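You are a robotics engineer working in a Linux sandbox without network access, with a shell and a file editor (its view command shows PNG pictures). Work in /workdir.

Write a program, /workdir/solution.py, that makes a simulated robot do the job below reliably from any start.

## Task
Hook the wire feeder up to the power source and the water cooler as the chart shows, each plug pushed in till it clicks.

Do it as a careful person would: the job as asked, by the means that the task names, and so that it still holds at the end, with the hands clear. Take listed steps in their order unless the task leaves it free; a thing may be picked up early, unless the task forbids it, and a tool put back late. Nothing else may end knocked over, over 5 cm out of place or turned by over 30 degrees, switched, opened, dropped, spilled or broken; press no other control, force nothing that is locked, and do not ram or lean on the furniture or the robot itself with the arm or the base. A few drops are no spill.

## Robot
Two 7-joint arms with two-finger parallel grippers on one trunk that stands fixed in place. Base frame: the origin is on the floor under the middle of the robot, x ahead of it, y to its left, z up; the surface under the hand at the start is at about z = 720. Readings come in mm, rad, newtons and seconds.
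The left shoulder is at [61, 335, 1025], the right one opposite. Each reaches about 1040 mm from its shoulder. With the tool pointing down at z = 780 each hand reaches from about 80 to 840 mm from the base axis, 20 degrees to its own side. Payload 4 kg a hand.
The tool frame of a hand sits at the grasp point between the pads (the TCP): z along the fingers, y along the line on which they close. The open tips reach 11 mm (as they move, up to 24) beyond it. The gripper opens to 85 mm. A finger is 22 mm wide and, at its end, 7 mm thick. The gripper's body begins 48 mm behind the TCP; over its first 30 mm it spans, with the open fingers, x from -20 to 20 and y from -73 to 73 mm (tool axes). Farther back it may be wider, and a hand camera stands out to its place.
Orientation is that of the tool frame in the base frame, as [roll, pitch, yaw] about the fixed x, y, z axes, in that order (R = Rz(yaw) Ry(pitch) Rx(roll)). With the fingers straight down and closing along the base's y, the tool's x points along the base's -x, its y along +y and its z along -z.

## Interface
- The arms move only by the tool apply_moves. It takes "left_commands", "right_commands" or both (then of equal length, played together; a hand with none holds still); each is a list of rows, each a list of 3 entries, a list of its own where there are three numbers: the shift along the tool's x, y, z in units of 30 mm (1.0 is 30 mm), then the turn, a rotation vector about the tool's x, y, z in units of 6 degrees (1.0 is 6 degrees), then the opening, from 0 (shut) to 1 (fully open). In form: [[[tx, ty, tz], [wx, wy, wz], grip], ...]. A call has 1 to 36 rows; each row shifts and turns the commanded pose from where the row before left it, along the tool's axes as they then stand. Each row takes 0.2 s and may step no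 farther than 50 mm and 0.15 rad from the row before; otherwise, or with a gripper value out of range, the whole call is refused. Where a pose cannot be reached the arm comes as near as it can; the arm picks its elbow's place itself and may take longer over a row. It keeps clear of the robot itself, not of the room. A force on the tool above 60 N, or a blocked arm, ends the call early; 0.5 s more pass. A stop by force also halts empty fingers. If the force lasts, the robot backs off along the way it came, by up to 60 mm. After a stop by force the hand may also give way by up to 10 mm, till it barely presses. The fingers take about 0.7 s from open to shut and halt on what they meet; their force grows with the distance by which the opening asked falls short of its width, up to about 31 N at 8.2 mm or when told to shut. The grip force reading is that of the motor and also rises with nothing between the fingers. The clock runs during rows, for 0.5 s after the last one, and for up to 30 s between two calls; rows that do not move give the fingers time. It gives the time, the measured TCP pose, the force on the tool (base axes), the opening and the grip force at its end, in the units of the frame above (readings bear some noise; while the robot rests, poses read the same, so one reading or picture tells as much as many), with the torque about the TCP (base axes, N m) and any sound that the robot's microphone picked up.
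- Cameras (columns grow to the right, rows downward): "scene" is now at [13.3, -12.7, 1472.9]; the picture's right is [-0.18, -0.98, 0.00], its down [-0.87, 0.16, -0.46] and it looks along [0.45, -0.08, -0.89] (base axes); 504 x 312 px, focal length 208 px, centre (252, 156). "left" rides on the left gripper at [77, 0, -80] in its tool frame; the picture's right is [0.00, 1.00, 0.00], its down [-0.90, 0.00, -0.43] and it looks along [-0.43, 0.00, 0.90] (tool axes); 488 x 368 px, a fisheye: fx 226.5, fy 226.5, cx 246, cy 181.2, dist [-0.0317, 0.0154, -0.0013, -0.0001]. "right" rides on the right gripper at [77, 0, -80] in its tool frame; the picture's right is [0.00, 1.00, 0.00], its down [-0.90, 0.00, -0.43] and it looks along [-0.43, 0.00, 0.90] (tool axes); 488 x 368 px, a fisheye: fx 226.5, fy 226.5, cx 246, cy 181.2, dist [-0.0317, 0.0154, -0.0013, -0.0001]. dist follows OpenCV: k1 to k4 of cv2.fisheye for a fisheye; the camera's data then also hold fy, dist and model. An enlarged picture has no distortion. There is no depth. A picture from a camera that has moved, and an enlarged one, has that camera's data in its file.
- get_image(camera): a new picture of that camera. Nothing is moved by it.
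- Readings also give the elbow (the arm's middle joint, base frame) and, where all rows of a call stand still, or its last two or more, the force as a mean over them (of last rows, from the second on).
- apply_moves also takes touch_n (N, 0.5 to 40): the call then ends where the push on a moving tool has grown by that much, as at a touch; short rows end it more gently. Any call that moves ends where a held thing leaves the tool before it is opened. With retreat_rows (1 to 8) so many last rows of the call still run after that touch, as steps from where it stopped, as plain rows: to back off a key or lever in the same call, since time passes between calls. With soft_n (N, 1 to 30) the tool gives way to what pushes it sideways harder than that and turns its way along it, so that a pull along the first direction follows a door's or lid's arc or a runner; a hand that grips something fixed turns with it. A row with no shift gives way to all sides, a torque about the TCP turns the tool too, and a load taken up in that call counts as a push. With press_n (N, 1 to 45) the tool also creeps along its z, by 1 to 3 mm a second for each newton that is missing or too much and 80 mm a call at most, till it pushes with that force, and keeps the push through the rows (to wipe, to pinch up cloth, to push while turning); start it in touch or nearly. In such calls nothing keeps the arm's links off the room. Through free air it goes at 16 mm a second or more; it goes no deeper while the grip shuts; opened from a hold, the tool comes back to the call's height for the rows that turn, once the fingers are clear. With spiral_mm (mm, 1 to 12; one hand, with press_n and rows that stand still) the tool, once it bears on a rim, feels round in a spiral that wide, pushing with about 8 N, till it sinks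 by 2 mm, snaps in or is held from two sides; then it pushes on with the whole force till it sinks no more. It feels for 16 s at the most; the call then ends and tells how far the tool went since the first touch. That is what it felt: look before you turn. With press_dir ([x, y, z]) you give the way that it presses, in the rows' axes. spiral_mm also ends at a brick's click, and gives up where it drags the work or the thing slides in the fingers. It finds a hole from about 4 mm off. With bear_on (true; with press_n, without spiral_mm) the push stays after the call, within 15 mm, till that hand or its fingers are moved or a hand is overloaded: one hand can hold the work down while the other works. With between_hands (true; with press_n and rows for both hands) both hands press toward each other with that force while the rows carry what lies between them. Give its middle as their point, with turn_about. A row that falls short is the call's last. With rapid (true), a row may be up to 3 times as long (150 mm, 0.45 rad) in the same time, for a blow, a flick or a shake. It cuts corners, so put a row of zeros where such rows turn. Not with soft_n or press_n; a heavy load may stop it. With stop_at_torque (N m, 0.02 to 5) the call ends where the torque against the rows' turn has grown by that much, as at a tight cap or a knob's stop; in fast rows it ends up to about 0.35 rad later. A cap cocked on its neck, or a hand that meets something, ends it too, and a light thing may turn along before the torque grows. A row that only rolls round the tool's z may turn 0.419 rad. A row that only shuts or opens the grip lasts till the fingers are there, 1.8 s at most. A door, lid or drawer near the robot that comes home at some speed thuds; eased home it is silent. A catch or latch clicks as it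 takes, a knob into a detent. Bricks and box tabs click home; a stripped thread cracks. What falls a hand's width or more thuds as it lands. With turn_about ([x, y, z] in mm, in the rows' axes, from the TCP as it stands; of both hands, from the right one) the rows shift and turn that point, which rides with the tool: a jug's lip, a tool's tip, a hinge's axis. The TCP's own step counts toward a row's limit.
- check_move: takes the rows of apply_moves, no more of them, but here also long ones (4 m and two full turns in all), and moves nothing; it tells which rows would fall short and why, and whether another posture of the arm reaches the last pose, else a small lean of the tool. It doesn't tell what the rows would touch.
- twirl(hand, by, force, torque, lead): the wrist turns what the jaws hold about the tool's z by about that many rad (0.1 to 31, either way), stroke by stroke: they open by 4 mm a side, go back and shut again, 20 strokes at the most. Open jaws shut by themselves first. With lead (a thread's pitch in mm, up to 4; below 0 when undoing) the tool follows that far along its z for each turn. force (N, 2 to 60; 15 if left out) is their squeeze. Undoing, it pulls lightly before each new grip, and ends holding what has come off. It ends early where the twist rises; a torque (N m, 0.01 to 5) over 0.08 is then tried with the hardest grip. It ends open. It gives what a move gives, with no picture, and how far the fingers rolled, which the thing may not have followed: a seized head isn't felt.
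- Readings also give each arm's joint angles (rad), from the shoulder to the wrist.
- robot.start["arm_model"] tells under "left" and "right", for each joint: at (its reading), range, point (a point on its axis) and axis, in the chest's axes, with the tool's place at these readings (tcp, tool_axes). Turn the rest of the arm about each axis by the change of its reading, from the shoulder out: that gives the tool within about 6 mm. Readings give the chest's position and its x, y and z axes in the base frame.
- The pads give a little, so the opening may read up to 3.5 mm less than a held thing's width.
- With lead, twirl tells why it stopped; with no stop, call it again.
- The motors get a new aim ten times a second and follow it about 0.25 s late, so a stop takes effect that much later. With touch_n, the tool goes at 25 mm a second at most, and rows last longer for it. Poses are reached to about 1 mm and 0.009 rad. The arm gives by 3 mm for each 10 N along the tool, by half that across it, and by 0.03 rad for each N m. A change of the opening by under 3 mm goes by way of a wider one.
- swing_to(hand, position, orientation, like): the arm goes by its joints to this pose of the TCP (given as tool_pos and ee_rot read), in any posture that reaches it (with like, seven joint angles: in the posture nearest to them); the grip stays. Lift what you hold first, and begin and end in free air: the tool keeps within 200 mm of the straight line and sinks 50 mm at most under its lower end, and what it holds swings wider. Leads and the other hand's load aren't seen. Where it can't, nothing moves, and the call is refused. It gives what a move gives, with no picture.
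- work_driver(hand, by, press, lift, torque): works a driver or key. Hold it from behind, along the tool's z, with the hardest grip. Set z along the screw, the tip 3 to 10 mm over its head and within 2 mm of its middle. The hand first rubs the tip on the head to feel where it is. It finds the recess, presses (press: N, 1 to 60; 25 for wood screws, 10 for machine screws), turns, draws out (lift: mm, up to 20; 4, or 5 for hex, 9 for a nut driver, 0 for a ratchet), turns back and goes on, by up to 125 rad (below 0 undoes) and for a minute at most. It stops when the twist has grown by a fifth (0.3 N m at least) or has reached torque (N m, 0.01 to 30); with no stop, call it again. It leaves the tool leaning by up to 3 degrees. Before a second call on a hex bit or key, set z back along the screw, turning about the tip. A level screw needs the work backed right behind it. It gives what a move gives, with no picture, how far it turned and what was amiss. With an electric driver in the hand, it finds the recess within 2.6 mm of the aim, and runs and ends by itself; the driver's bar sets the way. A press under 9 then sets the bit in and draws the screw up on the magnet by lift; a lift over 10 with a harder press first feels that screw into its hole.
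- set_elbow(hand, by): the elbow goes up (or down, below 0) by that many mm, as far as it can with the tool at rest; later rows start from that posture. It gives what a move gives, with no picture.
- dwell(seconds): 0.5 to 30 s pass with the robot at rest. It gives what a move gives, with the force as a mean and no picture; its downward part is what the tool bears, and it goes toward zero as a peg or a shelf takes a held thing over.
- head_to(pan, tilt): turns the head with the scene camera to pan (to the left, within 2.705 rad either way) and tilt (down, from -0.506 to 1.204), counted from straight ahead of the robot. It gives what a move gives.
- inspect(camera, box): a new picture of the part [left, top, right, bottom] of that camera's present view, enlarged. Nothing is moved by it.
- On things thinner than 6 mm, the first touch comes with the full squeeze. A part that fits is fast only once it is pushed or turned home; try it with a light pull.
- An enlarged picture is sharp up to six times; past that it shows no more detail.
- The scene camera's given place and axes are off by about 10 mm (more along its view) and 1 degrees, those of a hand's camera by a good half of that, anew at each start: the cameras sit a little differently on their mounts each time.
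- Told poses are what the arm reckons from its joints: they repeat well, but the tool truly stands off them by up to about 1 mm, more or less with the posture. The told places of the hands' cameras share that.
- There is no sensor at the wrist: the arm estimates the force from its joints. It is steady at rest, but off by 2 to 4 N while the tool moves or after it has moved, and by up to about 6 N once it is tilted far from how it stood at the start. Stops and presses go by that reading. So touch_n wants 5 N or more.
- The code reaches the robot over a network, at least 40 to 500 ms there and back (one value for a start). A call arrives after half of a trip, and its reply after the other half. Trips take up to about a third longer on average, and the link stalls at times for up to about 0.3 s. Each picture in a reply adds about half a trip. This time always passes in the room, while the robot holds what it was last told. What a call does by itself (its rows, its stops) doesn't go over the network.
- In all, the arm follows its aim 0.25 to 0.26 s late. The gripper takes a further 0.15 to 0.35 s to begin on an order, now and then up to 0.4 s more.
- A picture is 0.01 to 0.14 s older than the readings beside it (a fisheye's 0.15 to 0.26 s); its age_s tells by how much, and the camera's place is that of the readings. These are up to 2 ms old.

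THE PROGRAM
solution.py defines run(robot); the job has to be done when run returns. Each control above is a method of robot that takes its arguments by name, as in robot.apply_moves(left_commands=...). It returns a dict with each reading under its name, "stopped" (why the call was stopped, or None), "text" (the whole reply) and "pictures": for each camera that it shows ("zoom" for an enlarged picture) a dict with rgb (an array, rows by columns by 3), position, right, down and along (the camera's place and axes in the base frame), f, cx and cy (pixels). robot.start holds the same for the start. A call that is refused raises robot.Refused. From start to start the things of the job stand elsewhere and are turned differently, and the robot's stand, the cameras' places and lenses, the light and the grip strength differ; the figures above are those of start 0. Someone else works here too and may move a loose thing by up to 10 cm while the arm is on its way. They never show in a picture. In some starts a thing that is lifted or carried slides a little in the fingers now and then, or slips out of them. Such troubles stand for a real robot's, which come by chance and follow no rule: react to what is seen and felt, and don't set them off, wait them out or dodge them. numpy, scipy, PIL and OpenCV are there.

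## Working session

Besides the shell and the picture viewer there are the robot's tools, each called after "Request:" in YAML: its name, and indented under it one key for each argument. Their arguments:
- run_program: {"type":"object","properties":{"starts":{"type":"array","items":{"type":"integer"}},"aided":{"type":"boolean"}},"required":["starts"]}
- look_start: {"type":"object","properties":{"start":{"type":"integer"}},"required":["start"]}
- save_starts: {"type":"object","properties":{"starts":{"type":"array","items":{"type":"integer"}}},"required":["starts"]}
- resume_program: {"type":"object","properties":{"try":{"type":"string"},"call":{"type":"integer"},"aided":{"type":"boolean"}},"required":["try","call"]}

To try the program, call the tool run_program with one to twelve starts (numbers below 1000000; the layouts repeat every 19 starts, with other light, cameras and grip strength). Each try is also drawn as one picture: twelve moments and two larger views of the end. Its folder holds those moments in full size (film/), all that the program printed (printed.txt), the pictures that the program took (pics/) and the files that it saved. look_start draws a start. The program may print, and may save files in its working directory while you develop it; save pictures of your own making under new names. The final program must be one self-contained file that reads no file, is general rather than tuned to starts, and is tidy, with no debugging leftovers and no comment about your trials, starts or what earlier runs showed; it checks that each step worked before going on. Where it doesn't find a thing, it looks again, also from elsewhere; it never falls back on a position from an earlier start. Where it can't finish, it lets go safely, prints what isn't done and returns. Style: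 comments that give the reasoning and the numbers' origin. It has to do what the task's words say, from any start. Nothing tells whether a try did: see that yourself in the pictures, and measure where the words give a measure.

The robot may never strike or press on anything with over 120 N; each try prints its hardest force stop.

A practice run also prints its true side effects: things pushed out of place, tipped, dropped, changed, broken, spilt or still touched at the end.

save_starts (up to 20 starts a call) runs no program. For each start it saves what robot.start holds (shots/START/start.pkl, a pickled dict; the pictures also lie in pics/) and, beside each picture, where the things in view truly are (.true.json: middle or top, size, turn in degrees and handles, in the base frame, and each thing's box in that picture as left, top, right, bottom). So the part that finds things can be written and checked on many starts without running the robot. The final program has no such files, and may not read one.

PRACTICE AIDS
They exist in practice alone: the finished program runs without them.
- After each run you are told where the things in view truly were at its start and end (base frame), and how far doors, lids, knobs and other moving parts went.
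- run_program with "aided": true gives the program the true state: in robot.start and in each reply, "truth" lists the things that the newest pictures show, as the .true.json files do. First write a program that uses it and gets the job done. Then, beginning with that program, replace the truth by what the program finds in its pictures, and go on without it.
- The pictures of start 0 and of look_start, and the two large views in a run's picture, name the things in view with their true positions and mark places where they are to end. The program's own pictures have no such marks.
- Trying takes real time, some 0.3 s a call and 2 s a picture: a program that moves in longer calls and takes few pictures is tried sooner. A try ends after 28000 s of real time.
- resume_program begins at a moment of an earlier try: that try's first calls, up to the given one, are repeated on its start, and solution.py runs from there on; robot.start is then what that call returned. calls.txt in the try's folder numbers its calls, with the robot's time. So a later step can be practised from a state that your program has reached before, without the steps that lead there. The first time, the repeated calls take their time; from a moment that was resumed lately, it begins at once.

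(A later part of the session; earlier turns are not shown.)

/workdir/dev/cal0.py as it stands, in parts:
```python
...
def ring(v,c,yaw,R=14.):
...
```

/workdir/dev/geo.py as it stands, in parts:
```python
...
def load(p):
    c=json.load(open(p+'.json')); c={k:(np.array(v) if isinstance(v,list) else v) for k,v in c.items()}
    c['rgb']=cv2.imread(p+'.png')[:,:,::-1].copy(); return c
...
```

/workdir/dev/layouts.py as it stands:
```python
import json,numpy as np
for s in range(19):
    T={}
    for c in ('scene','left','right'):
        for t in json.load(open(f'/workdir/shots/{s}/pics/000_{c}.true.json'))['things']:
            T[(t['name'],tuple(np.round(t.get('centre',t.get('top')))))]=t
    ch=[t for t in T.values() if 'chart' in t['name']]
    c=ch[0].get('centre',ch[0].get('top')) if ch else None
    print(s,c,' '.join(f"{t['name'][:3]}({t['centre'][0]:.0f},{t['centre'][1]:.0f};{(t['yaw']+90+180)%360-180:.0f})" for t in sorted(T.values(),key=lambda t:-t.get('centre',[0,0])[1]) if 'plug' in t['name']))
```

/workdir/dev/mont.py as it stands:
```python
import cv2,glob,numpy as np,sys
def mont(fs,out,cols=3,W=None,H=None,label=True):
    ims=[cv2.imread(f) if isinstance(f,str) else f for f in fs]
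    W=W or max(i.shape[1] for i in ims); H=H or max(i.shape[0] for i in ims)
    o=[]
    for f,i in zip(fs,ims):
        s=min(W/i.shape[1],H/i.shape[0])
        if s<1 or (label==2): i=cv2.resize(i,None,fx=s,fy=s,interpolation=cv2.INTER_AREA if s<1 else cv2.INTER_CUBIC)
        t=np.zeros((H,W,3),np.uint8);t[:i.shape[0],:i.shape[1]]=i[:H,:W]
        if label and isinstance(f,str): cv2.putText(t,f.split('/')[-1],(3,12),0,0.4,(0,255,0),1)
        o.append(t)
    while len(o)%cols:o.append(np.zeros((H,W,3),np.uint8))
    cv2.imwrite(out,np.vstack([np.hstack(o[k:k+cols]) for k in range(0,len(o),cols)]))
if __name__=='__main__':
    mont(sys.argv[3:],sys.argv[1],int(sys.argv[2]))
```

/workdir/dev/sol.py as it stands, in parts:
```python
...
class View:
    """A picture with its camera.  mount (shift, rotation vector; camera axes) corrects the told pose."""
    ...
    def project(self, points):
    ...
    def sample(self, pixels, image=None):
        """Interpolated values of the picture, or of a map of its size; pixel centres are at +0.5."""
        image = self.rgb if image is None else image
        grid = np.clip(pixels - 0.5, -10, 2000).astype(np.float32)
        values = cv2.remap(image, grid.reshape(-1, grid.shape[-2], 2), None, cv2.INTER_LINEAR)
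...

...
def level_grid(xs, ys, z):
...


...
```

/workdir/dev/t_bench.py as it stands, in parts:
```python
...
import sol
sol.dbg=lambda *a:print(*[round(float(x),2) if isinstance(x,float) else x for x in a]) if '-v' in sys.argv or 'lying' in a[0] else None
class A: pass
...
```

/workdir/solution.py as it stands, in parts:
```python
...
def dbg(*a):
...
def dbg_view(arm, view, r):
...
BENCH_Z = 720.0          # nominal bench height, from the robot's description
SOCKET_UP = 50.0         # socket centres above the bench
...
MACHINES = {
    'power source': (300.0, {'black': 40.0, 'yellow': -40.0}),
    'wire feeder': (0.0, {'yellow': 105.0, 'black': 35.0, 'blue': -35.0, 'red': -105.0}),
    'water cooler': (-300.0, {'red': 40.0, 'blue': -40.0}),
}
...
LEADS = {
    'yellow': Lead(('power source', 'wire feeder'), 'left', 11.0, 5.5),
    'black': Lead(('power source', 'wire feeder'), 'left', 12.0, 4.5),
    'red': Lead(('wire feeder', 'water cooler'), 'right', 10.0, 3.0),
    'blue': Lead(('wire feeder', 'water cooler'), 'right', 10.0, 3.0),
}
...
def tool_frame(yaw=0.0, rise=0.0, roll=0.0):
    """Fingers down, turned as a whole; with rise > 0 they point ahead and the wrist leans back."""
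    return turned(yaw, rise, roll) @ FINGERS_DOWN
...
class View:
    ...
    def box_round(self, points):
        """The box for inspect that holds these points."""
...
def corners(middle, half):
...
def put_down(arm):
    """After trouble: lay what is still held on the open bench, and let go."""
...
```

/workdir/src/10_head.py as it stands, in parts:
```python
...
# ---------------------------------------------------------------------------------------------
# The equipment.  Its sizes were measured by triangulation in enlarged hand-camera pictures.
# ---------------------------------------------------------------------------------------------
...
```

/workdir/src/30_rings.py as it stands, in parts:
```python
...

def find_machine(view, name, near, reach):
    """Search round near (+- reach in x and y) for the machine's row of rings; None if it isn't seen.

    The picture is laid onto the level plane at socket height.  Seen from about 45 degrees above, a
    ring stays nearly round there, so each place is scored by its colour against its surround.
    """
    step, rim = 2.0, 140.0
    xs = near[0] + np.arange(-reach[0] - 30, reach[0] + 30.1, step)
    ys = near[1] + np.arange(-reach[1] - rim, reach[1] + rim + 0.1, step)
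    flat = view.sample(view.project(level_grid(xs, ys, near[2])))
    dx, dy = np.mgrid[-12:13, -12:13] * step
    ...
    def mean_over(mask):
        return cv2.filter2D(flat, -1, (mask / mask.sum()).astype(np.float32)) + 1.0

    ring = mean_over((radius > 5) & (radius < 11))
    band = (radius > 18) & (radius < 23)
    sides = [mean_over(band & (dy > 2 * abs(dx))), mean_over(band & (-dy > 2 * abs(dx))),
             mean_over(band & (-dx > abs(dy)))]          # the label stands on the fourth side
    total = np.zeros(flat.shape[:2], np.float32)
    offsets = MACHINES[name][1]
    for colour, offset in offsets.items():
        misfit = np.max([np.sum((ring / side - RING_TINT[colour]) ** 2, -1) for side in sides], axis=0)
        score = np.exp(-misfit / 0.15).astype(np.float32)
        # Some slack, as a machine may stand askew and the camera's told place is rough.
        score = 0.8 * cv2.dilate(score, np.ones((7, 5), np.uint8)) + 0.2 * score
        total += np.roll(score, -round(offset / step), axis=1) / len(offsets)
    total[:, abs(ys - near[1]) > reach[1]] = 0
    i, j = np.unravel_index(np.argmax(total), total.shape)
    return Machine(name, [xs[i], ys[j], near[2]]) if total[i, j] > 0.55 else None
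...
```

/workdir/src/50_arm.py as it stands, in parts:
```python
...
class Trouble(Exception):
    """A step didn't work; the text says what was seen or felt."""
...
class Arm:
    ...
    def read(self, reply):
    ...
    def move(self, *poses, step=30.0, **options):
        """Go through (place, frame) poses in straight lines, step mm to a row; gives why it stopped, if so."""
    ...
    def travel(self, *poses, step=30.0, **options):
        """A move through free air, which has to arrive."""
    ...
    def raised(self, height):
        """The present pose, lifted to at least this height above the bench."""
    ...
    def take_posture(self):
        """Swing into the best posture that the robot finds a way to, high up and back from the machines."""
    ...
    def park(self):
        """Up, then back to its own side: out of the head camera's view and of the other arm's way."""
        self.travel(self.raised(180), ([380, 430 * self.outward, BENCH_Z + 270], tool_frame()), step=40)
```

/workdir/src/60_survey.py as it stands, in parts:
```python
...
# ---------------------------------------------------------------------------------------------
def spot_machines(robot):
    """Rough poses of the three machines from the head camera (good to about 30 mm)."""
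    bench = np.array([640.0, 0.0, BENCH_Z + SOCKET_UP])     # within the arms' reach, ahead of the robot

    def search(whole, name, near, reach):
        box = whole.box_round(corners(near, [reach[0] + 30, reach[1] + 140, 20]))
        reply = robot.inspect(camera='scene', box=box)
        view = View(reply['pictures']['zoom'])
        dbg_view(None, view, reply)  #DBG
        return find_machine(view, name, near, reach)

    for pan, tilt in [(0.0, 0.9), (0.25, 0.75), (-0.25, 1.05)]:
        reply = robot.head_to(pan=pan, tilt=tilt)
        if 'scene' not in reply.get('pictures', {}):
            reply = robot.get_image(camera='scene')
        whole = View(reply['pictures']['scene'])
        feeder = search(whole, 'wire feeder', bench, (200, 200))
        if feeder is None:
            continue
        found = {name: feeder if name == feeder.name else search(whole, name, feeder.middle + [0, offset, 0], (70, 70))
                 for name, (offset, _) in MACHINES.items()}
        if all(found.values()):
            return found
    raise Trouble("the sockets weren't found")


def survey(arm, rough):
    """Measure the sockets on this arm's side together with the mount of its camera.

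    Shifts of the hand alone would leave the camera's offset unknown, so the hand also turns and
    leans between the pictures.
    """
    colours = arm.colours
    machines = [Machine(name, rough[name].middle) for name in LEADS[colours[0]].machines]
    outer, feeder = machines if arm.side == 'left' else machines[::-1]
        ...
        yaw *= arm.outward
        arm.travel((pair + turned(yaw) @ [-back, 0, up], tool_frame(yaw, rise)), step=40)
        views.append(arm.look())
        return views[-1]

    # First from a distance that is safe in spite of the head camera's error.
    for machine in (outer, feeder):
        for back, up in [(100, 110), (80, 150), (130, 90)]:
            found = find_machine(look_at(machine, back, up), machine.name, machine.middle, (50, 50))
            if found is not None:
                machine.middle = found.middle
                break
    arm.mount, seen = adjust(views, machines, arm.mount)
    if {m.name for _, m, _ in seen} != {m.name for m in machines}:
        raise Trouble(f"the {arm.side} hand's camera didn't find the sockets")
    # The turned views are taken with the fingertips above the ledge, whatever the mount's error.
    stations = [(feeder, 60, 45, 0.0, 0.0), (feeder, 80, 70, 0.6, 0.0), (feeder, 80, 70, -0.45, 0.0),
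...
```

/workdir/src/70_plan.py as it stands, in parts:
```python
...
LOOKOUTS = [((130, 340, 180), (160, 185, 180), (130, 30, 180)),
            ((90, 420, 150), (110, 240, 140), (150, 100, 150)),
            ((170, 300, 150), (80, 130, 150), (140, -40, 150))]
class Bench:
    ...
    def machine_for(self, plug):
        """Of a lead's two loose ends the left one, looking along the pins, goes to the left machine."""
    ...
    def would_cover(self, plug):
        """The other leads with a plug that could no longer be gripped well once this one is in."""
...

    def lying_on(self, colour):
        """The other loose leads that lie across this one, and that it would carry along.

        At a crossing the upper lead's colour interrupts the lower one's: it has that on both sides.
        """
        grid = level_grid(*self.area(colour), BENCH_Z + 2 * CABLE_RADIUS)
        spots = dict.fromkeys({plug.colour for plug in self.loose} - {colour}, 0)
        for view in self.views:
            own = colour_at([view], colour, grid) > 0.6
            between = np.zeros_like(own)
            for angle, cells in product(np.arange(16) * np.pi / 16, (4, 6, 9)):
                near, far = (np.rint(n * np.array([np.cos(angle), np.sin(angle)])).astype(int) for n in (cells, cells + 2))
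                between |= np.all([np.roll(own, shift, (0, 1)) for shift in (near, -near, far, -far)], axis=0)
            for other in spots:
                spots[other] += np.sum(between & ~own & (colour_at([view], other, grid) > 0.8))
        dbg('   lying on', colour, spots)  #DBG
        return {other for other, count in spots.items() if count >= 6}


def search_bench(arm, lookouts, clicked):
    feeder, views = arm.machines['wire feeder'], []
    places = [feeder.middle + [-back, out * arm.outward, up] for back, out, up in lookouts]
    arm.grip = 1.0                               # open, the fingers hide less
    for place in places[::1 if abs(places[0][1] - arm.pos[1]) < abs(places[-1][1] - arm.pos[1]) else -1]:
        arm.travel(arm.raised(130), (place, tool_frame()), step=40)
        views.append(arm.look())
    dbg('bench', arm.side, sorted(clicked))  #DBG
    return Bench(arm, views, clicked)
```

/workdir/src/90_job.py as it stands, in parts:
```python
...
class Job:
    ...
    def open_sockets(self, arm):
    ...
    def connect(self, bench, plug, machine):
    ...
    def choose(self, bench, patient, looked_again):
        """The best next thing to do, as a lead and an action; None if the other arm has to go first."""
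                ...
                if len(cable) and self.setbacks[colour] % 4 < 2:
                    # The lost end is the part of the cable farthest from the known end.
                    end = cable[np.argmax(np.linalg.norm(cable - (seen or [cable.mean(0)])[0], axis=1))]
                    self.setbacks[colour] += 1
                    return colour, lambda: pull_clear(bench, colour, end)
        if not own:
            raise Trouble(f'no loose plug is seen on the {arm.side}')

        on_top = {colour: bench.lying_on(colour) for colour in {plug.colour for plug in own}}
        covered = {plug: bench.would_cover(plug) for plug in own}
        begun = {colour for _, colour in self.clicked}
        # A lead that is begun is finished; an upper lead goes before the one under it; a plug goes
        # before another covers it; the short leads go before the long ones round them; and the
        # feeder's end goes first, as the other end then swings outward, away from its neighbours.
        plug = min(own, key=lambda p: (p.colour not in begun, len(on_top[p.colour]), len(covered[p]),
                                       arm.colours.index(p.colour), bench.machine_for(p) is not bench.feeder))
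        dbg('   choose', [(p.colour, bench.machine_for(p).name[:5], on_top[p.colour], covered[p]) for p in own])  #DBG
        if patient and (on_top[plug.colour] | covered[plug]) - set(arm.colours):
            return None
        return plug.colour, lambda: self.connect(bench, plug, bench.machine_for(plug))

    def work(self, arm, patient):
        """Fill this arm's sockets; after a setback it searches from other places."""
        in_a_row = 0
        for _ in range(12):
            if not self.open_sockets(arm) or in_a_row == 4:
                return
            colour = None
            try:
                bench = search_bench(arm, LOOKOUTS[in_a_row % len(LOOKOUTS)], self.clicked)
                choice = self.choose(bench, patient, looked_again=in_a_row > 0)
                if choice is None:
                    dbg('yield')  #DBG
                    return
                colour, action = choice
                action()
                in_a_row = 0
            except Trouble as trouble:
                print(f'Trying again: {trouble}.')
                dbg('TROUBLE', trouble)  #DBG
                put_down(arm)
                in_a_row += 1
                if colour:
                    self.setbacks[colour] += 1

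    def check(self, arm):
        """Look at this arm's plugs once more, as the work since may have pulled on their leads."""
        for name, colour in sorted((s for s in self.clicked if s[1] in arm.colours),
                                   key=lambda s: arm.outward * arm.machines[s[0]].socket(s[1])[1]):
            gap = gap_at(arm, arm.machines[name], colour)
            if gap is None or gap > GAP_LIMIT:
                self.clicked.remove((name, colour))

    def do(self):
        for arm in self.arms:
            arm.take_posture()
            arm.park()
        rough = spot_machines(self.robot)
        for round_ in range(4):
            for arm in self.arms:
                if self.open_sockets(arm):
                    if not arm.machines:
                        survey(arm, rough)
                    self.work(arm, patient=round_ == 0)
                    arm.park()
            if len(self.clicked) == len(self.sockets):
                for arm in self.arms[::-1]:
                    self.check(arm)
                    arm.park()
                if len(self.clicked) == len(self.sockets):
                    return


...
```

```bash
cd /workdir; python3 dev/layouts.py; cat > dev/m_lay.py <<'E'
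from ut import *
ims=[]
for s in range(19):
    st=pickle.load(open(f'shots/{s}/start.pkl','rb'))
    v=View(st['pictures']['scene'])
    xs=np.arange(640,280,-2.0);ys=np.arange(520,-520,-2.0)
    im=v.sample(v.project(level_grid(xs,ys,725.)))
    im=np.clip(im,0,255).astype(np.uint8)[:,:,::-1].copy();cv2.putText(im,str(s),(3,14),0,0.5,(255,255,0),1);ims.append(im)
mont(ims,'v/a.png',3,520,180)
E
python3 dev/m_lay.py
```

```text
0 [722.0, -36.0, 960.0] bla(391,294;8) yel(370,191;21) yel(426,46;21) bla(431,-8;8) blu(468,-86;-9) red(450,-154;-8) red(427,-307;-8) blu(423,-388;-9)
1 [764.0, 37.0, 960.0] bla(518,390;5) yel(563,303;-18) yel(514,156;-18) bla(543,86;5) blu(514,-2;9) red(508,-51;-4) red(498,-205;-4) blu(560,-304;9)
2 [773.0, -70.0, 960.0] bla(417,224;8) yel(531,205;-8) yel(511,52;-8) bla(463,-78;9) blu(517,-148;-20) red(503,-216;-5) red(489,-371;-5) blu(415,-435;-20)
3 None bla(657,348;-3) yel(558,256;25) yel(625,127;31) bla(647,44;-3) blu(670,-21;-23) red(571,-68;-7) red(552,-222;-7) blu(553,-302;-23)
4 [842.0, 46.0, 960.0] bla(529,400;3) yel(555,349;15) yel(595,199;15) bla(548,95;4) blu(508,49;-3) red(595,-23;-3) red(587,-178;-3) blu(492,-255;-3)
5 [831.0, 48.0, 960.0] bla(533,366;-13) yel(597,242;-3) yel(589,87;-3) bla(464,68;-13) blu(543,10;15) red(605,-36;-6) red(589,-190;-6) blu(624,-284;15)
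6 [781.0, 23.0, 960.0] bla(465,327;3) yel(504,234;-27) yel(434,96;-27) bla(484,23;4) blu(576,15;0) red(574,-21;3) red(583,-175;3) blu(572,-290;-1)
7 [888.0, 10.0, 960.0] bla(579,325;-3) yel(587,184;25) yel(651,43;24) bla(561,21;-3) blu(645,-30;-18) red(701,-186;-80) red(578,-230;-65) blu(541,-310;-16)
8 None bla(573,381;14) yel(674,349;-33) yel(589,219;-33) bla(645,85;14) blu(501,52;3) red(587,-12;-12) red(555,-164;-12) blu(523,-249;5)
9 [782.0, -24.0, 960.0] bla(440,283;9) yel(550,221;-7) yel(533,67;-7) bla(487,-19;9) blu(497,-84;-11) red(495,-195;31) red(575,-328;31) blu(439,-383;-11)
10 [724.0, -19.0, 960.0] bla(467,265;-17) yel(438,128;29) yel(514,-7;30) bla(380,-27;-17) blu(415,-104;9) red(442,-168;26) red(511,-307;26) blu(463,-406;9)
11 [716.0, -71.0, 960.0] bla(421,259;1) yel(512,216;-1) yel(510,61;-1) bla(424,-46;1) blu(350,-140;24) red(526,-149;-14) red(487,-299;-14) blu(476,-418;24)
12 None bla(641,418;4) yel(604,332;-17) yel(561,183;-17) bla(653,114;4) blu(615,57;-1) red(593,-33;27) red(664,-170;28) blu(609,-248;-1)
13 [738.0, -21.0, 960.0] bla(467,266;2) yel(381,162;32) yel(464,31;32) bla(478,-39;2) blu(467,-94;12) red(427,-169;31) red(507,-301;31) blu(529,-393;12)
14 [770.0, 45.0, 960.0] bla(484,396;3) yel(432,197;-13) bla(476,90;5) yel(398,45;-16) blu(520,4;-5) red(487,-75;3) red(495,-230;3) blu(496,-300;-5)
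15 [722.0, 29.0, 960.0] bla(385,315;-1) yel(473,245;-4) yel(461,90;-4) bla(379,10;-1) blu(493,-16;4) red(433,-75;-22) red(392,-209;-13) blu(514,-321;4)
16 [730.0, -40.0, 960.0] bla(512,266;-16) yel(489,188;-8) yel(466,34;-8) bla(429,-27;-16) blu(386,-97;12) red(416,-154;0) red(417,-309;0) blu(451,-395;12)
17 [737.0, 5.0, 960.0] bla(465,330;-4) yel(440,244;0) yel(440,89;0) bla(444,26;-4) blu(445,-47;11) red(480,-109;11) red(509,-262;11) blu(503,-346;11)
18 [739.0, 54.0, 960.0] bla(437,362;18) yel(451,285;21) yel(508,141;21) bla(530,72;17) blu(419,52;-5) red(451,-15;9) red(477,-168;10) blu(393,-252;-5)
```

View /workdir/v/a.png

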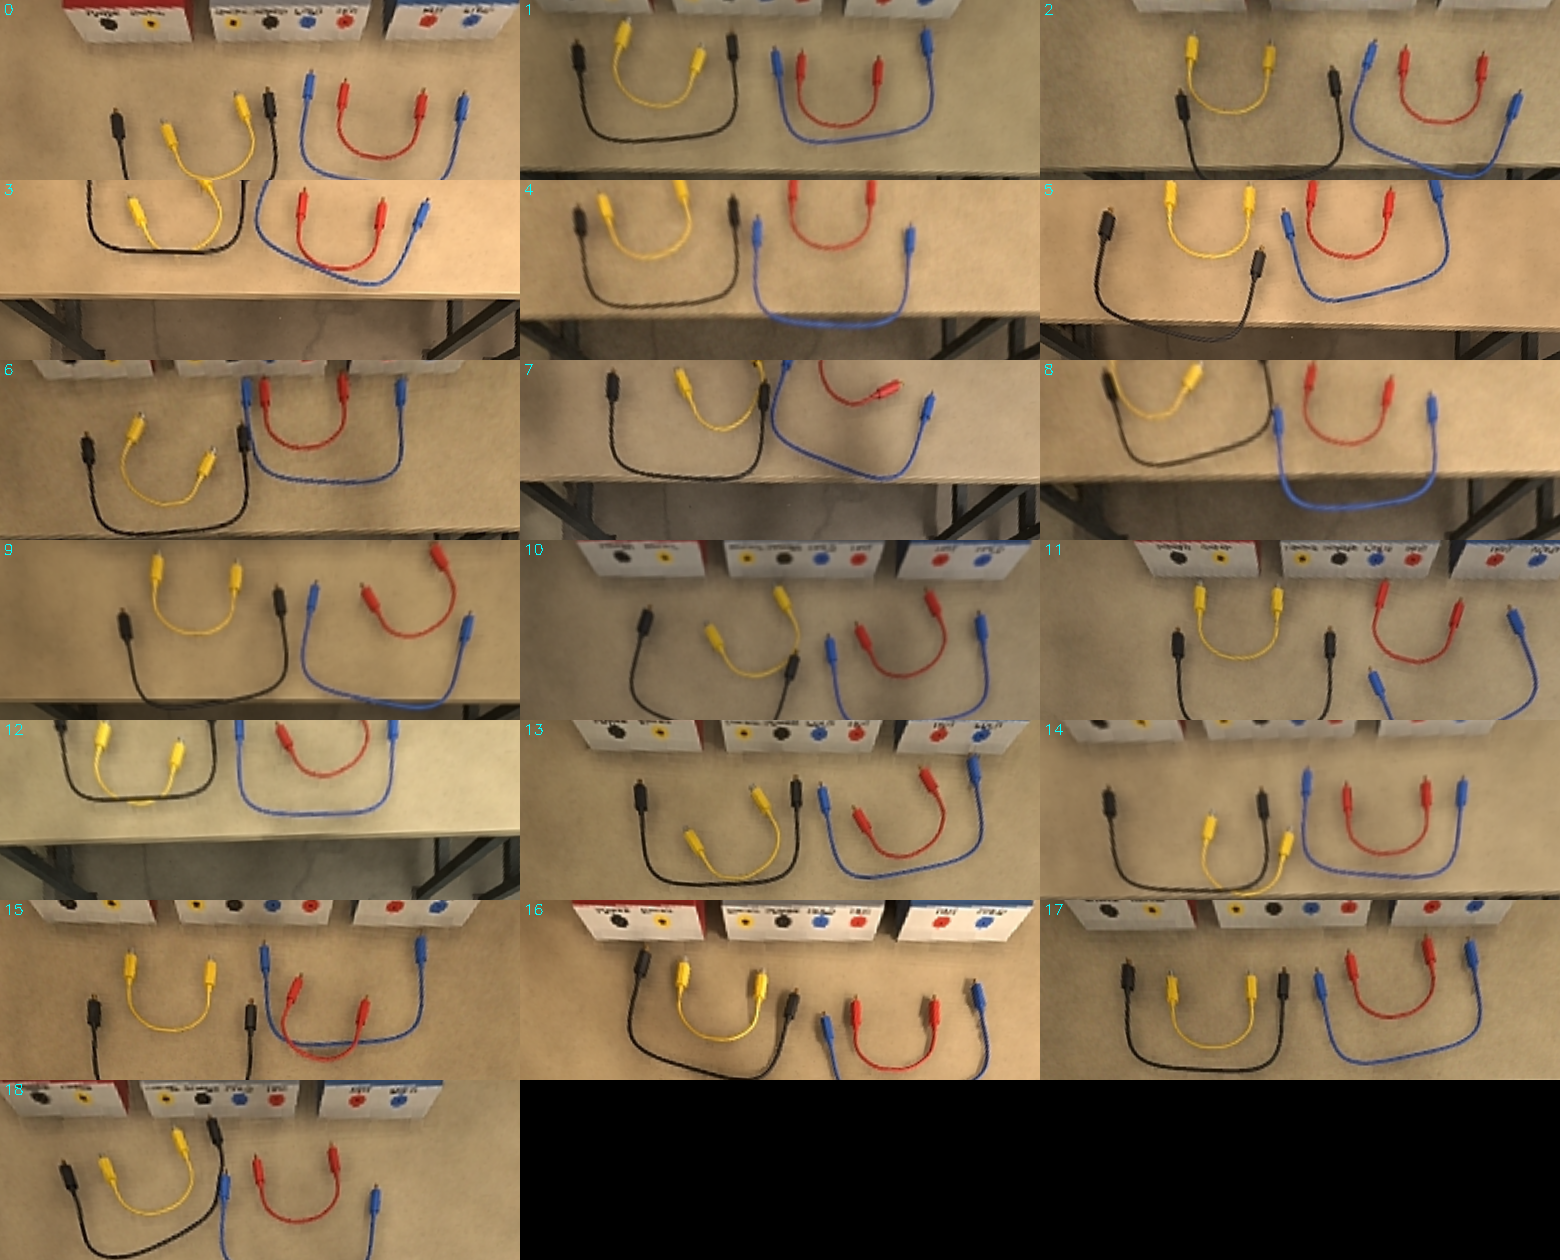

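```bash
cd /workdir; python3 - <<'E'
import re
def sub(f,a,b):
    s=open(f).read(); assert s.count(a)==1,(f,a,s.count(a)); open(f,'w').write(s.replace(a,b))
f='src/30_rings.py'
sub(f,'''def find_machine(view, name, near, reach):
    """Search round near (+- reach in x and y) for the machine's row of rings; None if it isn't seen.
''','''def find_machine(view, name, near, reach, colours=tuple(LEADS)):
    """Search round near (+- reach in x and y) for the machine's rings of these colours; None if unseen.
''')
sub(f,"    offsets = MACHINES[name][1]\n    for colour","    offsets = {colour: offset for colour, offset in MACHINES[name][1].items() if colour in colours}\n    for colour")
f='src/60_survey.py'
s=open(f).read()
a=s.index('def spot_machines'); b=s.index('def survey')
s=s[:a]+'''def spot_machines(robot, pan, tilt):
    """Rough poses of the three machines from the head camera (good to about 30 mm)."""
    reply = robot.head_to(pan=pan, tilt=tilt)
    if 'scene' not in reply.get('pictures', {}):
        reply = robot.get_image(camera='scene')
    whole = View(reply['pictures']['scene'])

    def search(name, near, reach):
        box = whole.box_round(corners(near, [reach[0] + 30, reach[1] + 140, 20]))
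        reply = robot.inspect(camera='scene', box=box)
        dbg_view(None, View(reply['pictures']['zoom']), reply)  #DBG
        machine = find_machine(View(reply['pictures']['zoom']), name, near, reach)
        if machine is None:
            raise Trouble(f"the head camera didn't find the {name}'s sockets")
        return machine

    # The feeder is searched for in the whole stretch ahead that both arms reach, the others beside it.
    feeder = search('wire feeder', np.array([640.0, 0.0, BENCH_Z + SOCKET_UP]), (200, 200))
    return {name: feeder if name == feeder.name else search(name, feeder.middle + [0, offset, 0], (70, 70))
            for name, (offset, _) in MACHINES.items()}


'''+s[b:]
s=s.replace("machine.name, machine.middle, (50, 50))","machine.name, machine.middle, (50, 50), colours)")
open(f,'w').write(s)
f='src/70_plan.py'
s=open(f).read()
a=s.index('    def lying_on'); b=s.index('def search_bench')
s=s[:a].rstrip()+'\n\n\n'+s[b:]
open(f,'w').write(s)
f='src/50_arm.py'
sub(f,'''        self.travel(self.raised(180), ([380, 430 * self.outward, BENCH_Z + 270], tool_frame()), step=40)
''','''        for height in (180, 300):
            if not self.move(self.raised(height), ([380, 430 * self.outward, BENCH_Z + 270], tool_frame()), step=40):
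                return
''')
f='src/90_job.py'
s=open(f).read()
a=s.index("        on_top = "); b=s.index('    def check')
s=s[:a]+'''        covered = {plug: bench.would_cover(plug) for plug in own}
        begun = {colour for _, colour in self.clicked}
        # A lead that is begun is finished; a plug goes before another covers it; the short leads go
        # before the long ones round them; and the feeder's end goes first, as the other end then
        # swings outward, away from its neighbours.
        plug = min(own, key=lambda p: (p.colour not in begun, len(covered[p]), arm.colours.index(p.colour),
                                       bench.machine_for(p) is not bench.feeder))
        dbg('   choose', [(p.colour, bench.machine_for(p).name[:5], covered[p]) for p in own])  #DBG
        if patient and covered[plug] - set(arm.colours):
            return None
        return plug.colour, lambda: self.connect(bench, plug, bench.machine_for(plug))

    def work(self, arm, patient):
        """Fill this arm's sockets; after a setback it searches from other places."""
        in_a_row = 0
        for _ in range(12):
            if not self.open_sockets(arm) or in_a_row == 4:
                return
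            colour = None
            try:
                bench = search_bench(arm, LOOKOUTS[in_a_row % len(LOOKOUTS)], self.clicked)
                choice = self.choose(bench, patient, looked_again=in_a_row > 0)
                if choice is None:
                    dbg('yield')  #DBG
                    return
                colour, action = choice
                action()
                in_a_row = 0
            except (Trouble, self.robot.Refused) as trouble:
                report(trouble)
                put_down(arm)
                in_a_row += 1
                if colour:
                    self.setbacks[colour] += 1

'''+s[b:s.index('    def do(self)')]+'''    def measure_sockets(self):
        """Both hands do this before anything is plugged in, as a plug hides its ring."""
        for pan, tilt in [(0.0, 0.9), (0.25, 0.75), (-0.25, 1.05)]:
            for arm in self.arms:
                arm.park()
            try:
                rough = spot_machines(self.robot, pan, tilt)
                for arm in self.arms:
                    if not arm.machines:
                        survey(arm, rough)
                        arm.park()
                return
            except (Trouble, self.robot.Refused) as trouble:
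                report(trouble)
        raise Trouble("the sockets couldn't be measured")

    def do(self):
        for arm in self.arms:
            arm.take_posture()
        self.measure_sockets()
        for round_ in range(4):
            for arm in self.arms:
                if self.open_sockets(arm):
                    self.work(arm, patient=round_ == 0)
                    arm.park()
            if len(self.clicked) == len(self.sockets):
                for arm in self.arms[::-1]:
                    self.check(arm)
                    arm.park()
                if len(self.clicked) == len(self.sockets):
                    return


def report(trouble):
    print(f'Setback: {trouble}.')
    dbg('TROUBLE', trouble)  #DBG


def run(robot):
    job = Job(robot)
    try:
        job.do()
    except (Trouble, robot.Refused) as trouble:
        report(trouble)
        for arm in job.arms:
            put_down(arm)
            arm.park()
    missing = [f'{colour} at the {name}' for name, colour in job.sockets if (name, colour) not in job.clicked]
    print('Not plugged in: ' + ', '.join(missing) + '.' if missing else 'All eight plugs are clicked in.')
'''
open(f,'w').write(s)
E
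sed -i "s/ or 'lying' in a\[0\]//; /b.lying_on/d" dev/t_bench.py
python3 dev/build.py; python3 -m pyflakes solution.py 2>&1 | head
```

```text
python3.13: No module named pyflakes
```

Request:
run_program:
  starts: [38,39,40,41,42,43,47,48,49,51,53,55]
  aided: true

```text
start 38: the program ran to its end; ended at 393 s after 234 calls; force stops 0; side effects: none; picture: runs/013_start38/film.png
truly, at the start (base frame, mm): black power lead middle [282.0, 126.0, 724.0]; black power lead plug middle [391.0, 294.0, 731.0], turned -82.0 degrees; black power lead plug middle [431.0, -8.0, 731.0], turned -82.0 degrees; yellow control lead middle [321.0, 89.0, 724.0]; yellow control lead plug middle [370.0, 191.0, 730.0], turned -69.0 degrees; yellow control lead plug middle [426.0, 46.0, 730.0], turned -69.0 degrees; blue hose middle [317.0, -218.0, 724.0]; blue hose plug middle [423.0, -388.0, 729.0], turned -99.0 degrees; blue hose plug middle [468.0, -86.0, 729.0], turned -99.0 degrees; red hose middle [357.0, -219.0, 725.0]; red hose plug middle [427.0, -307.0, 729.0], turned -98.0 degrees; red hose plug middle [450.0, -154.0, 729.0], turned -98.0 degrees; hook-up chart middle [722.0, -36.0, 960.0], turned -91.0 degrees
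truly, at the end (base frame, mm): black power lead middle [417.0, 142.0, 745.0]; black power lead plug middle [544.0, 295.0, 769.0], turned -90.0 degrees; black power lead plug middle [544.0, -10.0, 769.0], turned -90.0 degrees; yellow control lead middle [462.0, 138.0, 766.0]; yellow control lead plug middle [544.0, 215.0, 771.0], turned -90.0 degrees; yellow control lead plug middle [544.0, 60.0, 771.0], turned -90.0 degrees; blue hose middle [418.0, -232.0, 744.0]; blue hose plug middle [544.0, -385.0, 770.0], turned -90.0 degrees; blue hose plug middle [544.0, -80.0, 770.0], turned -90.0 degrees; red hose middle [462.0, -227.0, 765.0]; red hose plug middle [544.0, -305.0, 770.0], turned -90.0 degrees; red hose plug middle [545.0, -150.0, 770.0], turned -90.0 degrees
All eight plugs are clicked in.

start 39: the program ran to its end; ended at 400 s after 240 calls; force stops 0; side effects: none; picture: runs/013_start39/film.png
truly, at the start (base frame, mm): black power lead middle [401.0, 228.0, 725.0]; black power lead plug middle [517.0, 390.0, 731.0], turned -85.0 degrees; black power lead plug middle [543.0, 87.0, 731.0], turned -85.0 degrees; yellow control lead middle [460.0, 255.0, 724.0]; yellow control lead plug middle [563.0, 303.0, 730.0], turned -108.0 degrees; yellow control lead plug middle [514.0, 156.0, 730.0], turned -108.0 degrees; blue hose middle [409.0, -172.0, 724.0]; blue hose plug middle [560.0, -303.0, 729.0], turned -81.0 degrees; blue hose plug middle [514.0, -2.0, 729.0], turned -81.0 degrees; red hose middle [421.0, -123.0, 725.0]; red hose plug middle [498.0, -205.0, 729.0], turned -94.0 degrees; red hose plug middle [508.0, -50.0, 729.0], turned -94.0 degrees; hook-up chart middle [764.0, 37.0, 960.0], turned -89.0 degrees
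truly, at the end (base frame, mm): black power lead middle [467.0, 243.0, 746.0]; black power lead plug middle [594.0, 395.0, 769.0], turned -90.0 degrees; black power lead plug middle [594.0, 90.0, 770.0], turned -90.0 degrees; yellow control lead middle [512.0, 237.0, 763.0]; yellow control lead plug middle [594.0, 315.0, 770.0], turned -90.0 degrees; yellow control lead plug middle [594.0, 160.0, 769.0], turned -90.0 degrees; blue hose middle [468.0, -132.0, 744.0]; blue hose plug middle [595.0, -285.0, 770.0], turned -90.0 degrees; blue hose plug middle [594.0, 20.0, 770.0], turned -90.0 degrees; red hose middle [512.0, -127.0, 765.0]; red hose plug middle [594.0, -205.0, 770.0], turned -90.0 degrees; red hose plug middle [594.0, -50.0, 770.0], turned -90.0 degrees
All eight plugs are clicked in.

start 40: the program ran to its end; ended at 438 s after 256 calls; force stops 0; side effects: none; picture: runs/013_start40/film.png
truly, at the start (base frame, mm): black power lead middle [312.0, 54.0, 723.0]; black power lead plug middle [418.0, 224.0, 731.0], turned -82.0 degrees; black power lead plug middle [463.0, -78.0, 731.0], turned -81.0 degrees; yellow control lead middle [440.0, 139.0, 724.0]; yellow control lead plug middle [531.0, 205.0, 730.0], turned -98.0 degrees; yellow control lead plug middle [511.0, 51.0, 730.0], turned -98.0 degrees; blue hose middle [344.0, -248.0, 724.0]; blue hose plug middle [415.0, -436.0, 729.0], turned -110.0 degrees; blue hose plug middle [517.0, -148.0, 729.0], turned -110.0 degrees; red hose middle [414.0, -286.0, 725.0]; red hose plug middle [489.0, -371.0, 729.0], turned -95.0 degrees; red hose plug middle [503.0, -216.0, 729.0], turned -95.0 degrees; hook-up chart middle [773.0, -71.0, 960.0], turned -93.0 degrees
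truly, at the end (base frame, mm): black power lead middle [467.0, 92.0, 747.0]; black power lead plug middle [594.0, 245.0, 770.0], turned -90.0 degrees; black power lead plug middle [594.0, -60.0, 769.0], turned -90.0 degrees; yellow control lead middle [512.0, 88.0, 764.0]; yellow control lead plug middle [594.0, 165.0, 770.0], turned -90.0 degrees; yellow control lead plug middle [594.0, 10.0, 771.0], turned -90.0 degrees; blue hose middle [468.0, -283.0, 744.0]; blue hose plug middle [594.0, -435.0, 770.0], turned -90.0 degrees; blue hose plug middle [594.0, -130.0, 770.0], turned -90.0 degrees; red hose middle [512.0, -277.0, 765.0]; red hose plug middle [594.0, -355.0, 770.0], turned -90.0 degrees; red hose plug middle [594.0, -200.0, 770.0], turned -90.0 degrees
Setback: the blue plug isn't seen home in the wire feeder.
All eight plugs are clicked in.

start 41: the program ran to its end; ended at 491 s after 241 calls; force stops 0; side effects: none; picture: runs/013_start41/film.png
truly, at the start (base frame, mm): black power lead middle [522.0, 203.0, 727.0]; black power lead plug middle [657.0, 348.0, 731.0], turned -93.0 degrees; black power lead plug middle [647.0, 44.0, 731.0], turned -93.0 degrees; yellow control lead middle [518.0, 153.0, 724.0]; yellow control lead plug middle [558.0, 256.0, 730.0], turned -65.0 degrees; yellow control lead plug middle [625.0, 127.0, 730.0], turned -59.0 degrees; blue hose middle [492.0, -112.0, 724.0]; blue hose plug middle [553.0, -302.0, 729.0], turned -113.0 degrees; blue hose plug middle [670.0, -21.0, 729.0], turned -113.0 degrees; red hose middle [480.0, -135.0, 725.0]; red hose plug middle [552.0, -222.0, 729.0], turned -97.0 degrees; red hose plug middle [571.0, -68.0, 729.0], turned -97.0 degrees;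 hook-up chart middle [865.0, 24.0, 960.0], turned -90.0 degrees
truly, at the end (base frame, mm): black power lead middle [567.0, 193.0, 745.0]; black power lead plug middle [694.0, 345.0, 769.0], turned -90.0 degrees; black power lead plug middle [694.0, 40.0, 769.0], turned -90.0 degrees; yellow control lead middle [612.0, 187.0, 766.0]; yellow control lead plug middle [694.0, 265.0, 771.0], turned -90.0 degrees; yellow control lead plug middle [694.0, 110.0, 771.0], turned -90.0 degrees; blue hose middle [567.0, -183.0, 743.0]; blue hose plug middle [695.0, -335.0, 770.0], turned -90.0 degrees; blue hose plug middle [693.0, -30.0, 769.0], turned -90.0 degrees; red hose middle [612.0, -177.0, 766.0]; red hose plug middle [695.0, -255.0, 770.0], turned -90.0 degrees; red hose plug middle [694.0, -100.0, 770.0], turned -90.0 degrees
All eight plugs are clicked in.

start 42: the program ran to its end; ended at 436 s after 245 calls; force stops 0; side effects: none; picture: runs/013_start42/film.png
truly, at the start (base frame, mm): black power lead middle [409.0, 239.0, 725.0]; black power lead plug middle [529.0, 399.0, 731.0], turned -87.0 degrees; black power lead plug middle [548.0, 95.0, 731.0], turned -87.0 degrees; yellow control lead middle [496.0, 253.0, 724.0]; yellow control lead plug middle [555.0, 349.0, 730.0], turned -75.0 degrees; yellow control lead plug middle [595.0, 199.0, 730.0], turned -75.0 degrees; blue hose middle [371.0, -96.0, 722.0]; blue hose plug middle [492.0, -255.0, 729.0], turned -93.0 degrees; blue hose plug middle [508.0, 49.0, 729.0], turned -93.0 degrees; red hose middle [509.0, -96.0, 725.0]; red hose plug middle [587.0, -178.0, 729.0], turned -93.0 degrees; red hose plug middle [595.0, -23.0, 729.0], turned -93.0 degrees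; hook-up chart middle [842.0, 45.0, 960.0], turned -93.0 degrees
truly, at the end (base frame, mm): black power lead middle [517.0, 243.0, 748.0]; black power lead plug middle [644.0, 395.0, 770.0], turned -90.0 degrees; black power lead plug middle [644.0, 90.0, 770.0], turned -90.0 degrees; yellow control lead middle [562.0, 237.0, 762.0]; yellow control lead plug middle [645.0, 315.0, 770.0], turned -90.0 degrees; yellow control lead plug middle [644.0, 160.0, 770.0], turned -90.0 degrees; blue hose middle [518.0, -133.0, 742.0]; blue hose plug middle [644.0, -285.0, 769.0], turned -90.0 degrees; blue hose plug middle [644.0, 20.0, 769.0], turned -90.0 degrees; red hose middle [562.0, -127.0, 765.0]; red hose plug middle [644.0, -205.0, 770.0], turned -90.0 degrees; red hose plug middle [644.0, -50.0, 770.0], turned -90.0 degrees
All eight plugs are clicked in.

start 43: the program ran to its end; ended at 424 s after 241 calls; force stops 0; side effects: none; picture: runs/013_start43/film.png
truly, at the start (base frame, mm): black power lead middle [373.0, 246.0, 724.0]; black power lead plug middle [533.0, 366.0, 731.0], turned -103.0 degrees; black power lead plug middle [464.0, 68.0, 731.0], turned -103.0 degrees; yellow control lead middle [510.0, 168.0, 724.0]; yellow control lead plug middle [597.0, 242.0, 730.0], turned -93.0 degrees; yellow control lead plug middle [589.0, 87.0, 730.0], turned -93.0 degrees; blue hose middle [458.0, -171.0, 724.0]; blue hose plug middle [624.0, -284.0, 729.0], turned -75.0 degrees; blue hose plug middle [543.0, 10.0, 729.0], turned -75.0 degrees; red hose middle [516.0, -104.0, 725.0]; red hose plug middle [589.0, -190.0, 729.0], turned -96.0 degrees; red hose plug middle [605.0, -36.0, 729.0], turned -96.0 degrees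; hook-up chart middle [831.0, 48.0, 960.0], turned -89.0 degrees
truly, at the end (base frame, mm): black power lead middle [517.0, 243.0, 746.0]; black power lead plug middle [644.0, 395.0, 769.0], turned -90.0 degrees; black power lead plug middle [644.0, 90.0, 770.0], turned -90.0 degrees; yellow control lead middle [562.0, 237.0, 766.0]; yellow control lead plug middle [644.0, 315.0, 770.0], turned -90.0 degrees; yellow control lead plug middle [644.0, 160.0, 770.0], turned -90.0 degrees; blue hose middle [518.0, -133.0, 744.0]; blue hose plug middle [645.0, -285.0, 770.0], turned -90.0 degrees; blue hose plug middle [644.0, 20.0, 770.0], turned -90.0 degrees; red hose middle [562.0, -127.0, 765.0]; red hose plug middle [644.0, -205.0, 770.0], turned -90.0 degrees; red hose plug middle [644.0, -50.0, 770.0], turned -90.0 degrees
All eight plugs are clicked in.

start 47: the program ran to its end; ended at 438 s after 244 calls; force stops 0; side effects: none; picture: runs/013_start47/film.png
truly, at the start (base frame, mm): black power lead middle [336.0, 112.0, 725.0]; black power lead plug middle [440.0, 283.0, 731.0], turned -81.0 degrees; black power lead plug middle [487.0, -19.0, 731.0], turned -81.0 degrees; yellow control lead middle [460.0, 153.0, 724.0]; yellow control lead plug middle [550.0, 221.0, 730.0], turned -97.0 degrees; yellow control lead plug middle [533.0, 67.0, 730.0], turned -97.0 degrees; blue hose middle [341.0, -209.0, 724.0]; blue hose plug middle [439.0, -383.0, 729.0], turned -101.0 degrees; blue hose plug middle [497.0, -84.0, 729.0], turned -101.0 degrees; red hose middle [465.0, -304.0, 725.0]; red hose plug middle [575.0, -328.0, 729.0], turned -59.0 degrees; red hose plug middle [495.0, -195.0, 729.0], turned -59.0 degrees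; hook-up chart middle [782.0, -24.0, 960.0], turned -92.0 degrees
truly, at the end (base frame, mm): black power lead middle [467.0, 142.0, 746.0]; black power lead plug middle [594.0, 295.0, 770.0], turned -90.0 degrees; black power lead plug middle [594.0, -10.0, 769.0], turned -90.0 degrees; yellow control lead middle [512.0, 138.0, 763.0]; yellow control lead plug middle [594.0, 215.0, 770.0], turned -90.0 degrees; yellow control lead plug middle [594.0, 60.0, 770.0], turned -90.0 degrees; blue hose middle [468.0, -233.0, 742.0]; blue hose plug middle [595.0, -385.0, 769.0], turned -90.0 degrees; blue hose plug middle [594.0, -80.0, 770.0], turned -90.0 degrees; red hose middle [512.0, -227.0, 766.0]; red hose plug middle [595.0, -305.0, 770.0], turned -90.0 degrees; red hose plug middle [595.0, -150.0, 770.0], turned -90.0 degrees
All eight plugs are clicked in.

start 48: the program ran to its end; ended at 463 s after 285 calls; force stops 0; side effects: none; picture: runs/013_start48/film.png
truly, at the start (base frame, mm): black power lead middle [300.0, 156.0, 725.0]; black power lead plug middle [467.0, 265.0, 731.0], turned -107.0 degrees; black power lead plug middle [380.0, -27.0, 731.0], turned -107.0 degrees; yellow control lead middle [405.0, 20.0, 724.0]; yellow control lead plug middle [438.0, 128.0, 730.0], turned -61.0 degrees; yellow control lead plug middle [514.0, -7.0, 730.0], turned -60.0 degrees; blue hose middle [311.0, -276.0, 724.0]; blue hose plug middle [463.0, -406.0, 729.0], turned -81.0 degrees; blue hose plug middle [415.0, -104.0, 729.0], turned -81.0 degrees; red hose middle [403.0, -274.0, 725.0]; red hose plug middle [511.0, -307.0, 729.0], turned -64.0 degrees; red hose plug middle [442.0, -168.0, 729.0], turned -64.0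 degrees; hook-up chart middle [724.0, -19.0, 960.0], turned -87.0 degrees
truly, at the end (base frame, mm): black power lead middle [417.0, 143.0, 746.0]; black power lead plug middle [544.0, 295.0, 770.0], turned -90.0 degrees; black power lead plug middle [544.0, -10.0, 769.0], turned -90.0 degrees; yellow control lead middle [462.0, 137.0, 765.0]; yellow control lead plug middle [544.0, 215.0, 770.0], turned -90.0 degrees; yellow control lead plug middle [544.0, 60.0, 770.0], turned -90.0 degrees; blue hose middle [418.0, -233.0, 743.0]; blue hose plug middle [544.0, -385.0, 770.0], turned -90.0 degrees; blue hose plug middle [544.0, -80.0, 769.0], turned -90.0 degrees; red hose middle [462.0, -227.0, 765.0]; red hose plug middle [544.0, -305.0, 770.0], turned -90.0 degrees; red hose plug middle [544.0, -150.0, 770.0], turned -90.0 degrees
All eight plugs are clicked in.

start 49: the program ran to its end; ended at 403 s after 235 calls; force stops 0; side effects: none; picture: runs/013_start49/film.png
truly, at the start (base frame, mm): black power lead middle [293.0, 105.0, 725.0]; black power lead plug middle [421.0, 259.0, 731.0], turned -89.0 degrees; black power lead plug middle [424.0, -46.0, 731.0], turned -89.0 degrees; yellow control lead middle [429.0, 139.0, 724.0]; yellow control lead plug middle [512.0, 216.0, 730.0], turned -91.0 degrees; yellow control lead plug middle [510.0, 61.0, 730.0], turned -91.0 degrees; blue hose middle [295.0, -332.0, 724.0]; blue hose plug middle [476.0, -418.0, 729.0], turned -66.0 degrees; blue hose plug middle [350.0, -140.0, 729.0], turned -66.0 degrees; red hose middle [427.0, -204.0, 725.0]; red hose plug middle [487.0, -299.0, 729.0], turned -104.0 degrees; red hose plug middle [526.0, -149.0, 729.0], turned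 -104.0 degrees; hook-up chart middle [716.0, -71.0, 960.0], turned -89.0 degrees
truly, at the end (base frame, mm): black power lead middle [417.0, 93.0, 747.0]; black power lead plug middle [544.0, 245.0, 770.0], turned -90.0 degrees; black power lead plug middle [544.0, -60.0, 769.0], turned -90.0 degrees; yellow control lead middle [462.0, 88.0, 764.0]; yellow control lead plug middle [544.0, 165.0, 770.0], turned -90.0 degrees; yellow control lead plug middle [544.0, 10.0, 770.0], turned -90.0 degrees; blue hose middle [418.0, -282.0, 743.0]; blue hose plug middle [544.0, -435.0, 770.0], turned -90.0 degrees; blue hose plug middle [544.0, -130.0, 770.0], turned -90.0 degrees; red hose middle [462.0, -277.0, 765.0]; red hose plug middle [544.0, -355.0, 770.0], turned -90.0 degrees; red hose plug middle [545.0, -200.0, 770.0], turned -90.0 degrees
All eight plugs are clicked in.

start 51: the program ran to its end; ended at 501 s after 243 calls; force stops 0; side effects: none; picture: runs/013_start51/film.png
truly, at the start (base frame, mm): black power lead middle [343.0, 109.0, 725.0]; black power lead plug middle [467.0, 266.0, 731.0], turned -88.0 degrees; black power lead plug middle [478.0, -39.0, 731.0], turned -88.0 degrees; yellow control lead middle [353.0, 53.0, 724.0]; yellow control lead plug middle [381.0, 162.0, 730.0], turned -58.0 degrees; yellow control lead plug middle [464.0, 31.0, 730.0], turned -58.0 degrees; blue hose middle [371.0, -269.0, 724.0]; blue hose plug middle [529.0, -393.0, 729.0], turned -78.0 degrees; blue hose plug middle [467.0, -94.0, 729.0], turned -78.0 degrees; red hose middle [397.0, -278.0, 725.0]; red hose plug middle [507.0, -301.0, 729.0], turned -59.0 degrees; red hose plug middle [427.0, -169.0, 729.0], turned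 -59.0 degrees; hook-up chart middle [738.0, -21.0, 960.0], turned -92.0 degrees
truly, at the end (base frame, mm): black power lead middle [417.0, 142.0, 748.0]; black power lead plug middle [544.0, 295.0, 770.0], turned -90.0 degrees; black power lead plug middle [544.0, -10.0, 770.0], turned -90.0 degrees; yellow control lead middle [462.0, 137.0, 766.0]; yellow control lead plug middle [544.0, 215.0, 771.0], turned -90.0 degrees; yellow control lead plug middle [544.0, 60.0, 771.0], turned -90.0 degrees; blue hose middle [418.0, -233.0, 745.0]; blue hose plug middle [545.0, -385.0, 770.0], turned -90.0 degrees; blue hose plug middle [545.0, -80.0, 770.0], turned -90.0 degrees; red hose middle [462.0, -227.0, 765.0]; red hose plug middle [544.0, -305.0, 770.0], turned -90.0 degrees; red hose plug middle [545.0, -150.0, 770.0], turned -90.0 degrees
All eight plugs are clicked in.

start 53: the program ran to its end; ended at 459 s after 239 calls; force stops 0; side effects: none; picture: runs/013_start53/film.png
truly, at the start (base frame, mm): black power lead middle [253.0, 165.0, 721.0]; black power lead plug middle [385.0, 315.0, 731.0], turned -91.0 degrees; black power lead plug middle [379.0, 10.0, 731.0], turned -91.0 degrees; yellow control lead middle [385.0, 174.0, 724.0]; yellow control lead plug middle [473.0, 245.0, 730.0], turned -94.0 degrees; yellow control lead plug middle [461.0, 90.0, 730.0], turned -94.0 degrees; blue hose middle [374.0, -177.0, 724.0]; blue hose plug middle [514.0, -321.0, 729.0], turned -86.0 degrees; blue hose plug middle [493.0, -16.0, 729.0], turned -86.0 degrees; red hose middle [333.0, -117.0, 731.0]; red hose plug middle [392.0, -209.0, 730.0], turned -103.0 degrees; red hose plug middle [433.0, -75.0, 730.0], turned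 -112.0 degrees; hook-up chart middle [722.0, 29.0, 960.0], turned -89.0 degrees
truly, at the end (base frame, mm): black power lead middle [417.0, 192.0, 745.0]; black power lead plug middle [544.0, 345.0, 769.0], turned -90.0 degrees; black power lead plug middle [544.0, 40.0, 770.0], turned -90.0 degrees; yellow control lead middle [462.0, 187.0, 765.0]; yellow control lead plug middle [544.0, 265.0, 770.0], turned -90.0 degrees; yellow control lead plug middle [544.0, 110.0, 770.0], turned -90.0 degrees; blue hose middle [418.0, -183.0, 744.0]; blue hose plug middle [545.0, -335.0, 770.0], turned -90.0 degrees; blue hose plug middle [545.0, -30.0, 770.0], turned -90.0 degrees; red hose middle [462.0, -177.0, 765.0]; red hose plug middle [544.0, -255.0, 770.0], turned -90.0 degrees; red hose plug middle [544.0, -100.0, 770.0], turned -90.0 degrees
All eight plugs are clicked in.

start 55: the program ran to its end; ended at 412 s after 238 calls; force stops 0; side effects: none; picture: runs/013_start55/film.png
truly, at the start (base frame, mm): black power lead middle [325.0, 187.0, 725.0]; black power lead plug middle [465.0, 330.0, 731.0], turned -94.0 degrees; black power lead plug middle [444.0, 26.0, 731.0], turned -94.0 degrees; yellow control lead middle [358.0, 167.0, 724.0]; yellow control lead plug middle [440.0, 244.0, 730.0], turned -90.0 degrees; yellow control lead plug middle [440.0, 89.0, 730.0], turned -90.0 degrees; blue hose middle [347.0, -221.0, 724.0]; blue hose plug middle [503.0, -346.0, 729.0], turned -79.0 degrees; blue hose plug middle [445.0, -47.0, 729.0], turned -79.0 degrees; red hose middle [414.0, -201.0, 725.0]; red hose plug middle [509.0, -262.0, 729.0], turned -79.0 degrees; red hose plug middle [480.0, -109.0, 729.0], turned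 -79.0 degrees; hook-up chart middle [737.0, 5.0, 960.0], turned -89.0 degrees
truly, at the end (base frame, mm): black power lead middle [417.0, 193.0, 746.0]; black power lead plug middle [544.0, 345.0, 770.0], turned -90.0 degrees; black power lead plug middle [544.0, 40.0, 769.0], turned -90.0 degrees; yellow control lead middle [462.0, 187.0, 766.0]; yellow control lead plug middle [544.0, 265.0, 771.0], turned -90.0 degrees; yellow control lead plug middle [544.0, 110.0, 771.0], turned -90.0 degrees; blue hose middle [418.0, -182.0, 744.0]; blue hose plug middle [545.0, -335.0, 770.0], turned -90.0 degrees; blue hose plug middle [544.0, -30.0, 770.0], turned -90.0 degrees; red hose middle [462.0, -177.0, 765.0]; red hose plug middle [544.0, -255.0, 770.0], turned -90.0 degrees; red hose plug middle [544.0, -100.0, 770.0], turned -90.0 degrees
All eight plugs are clicked in.
```

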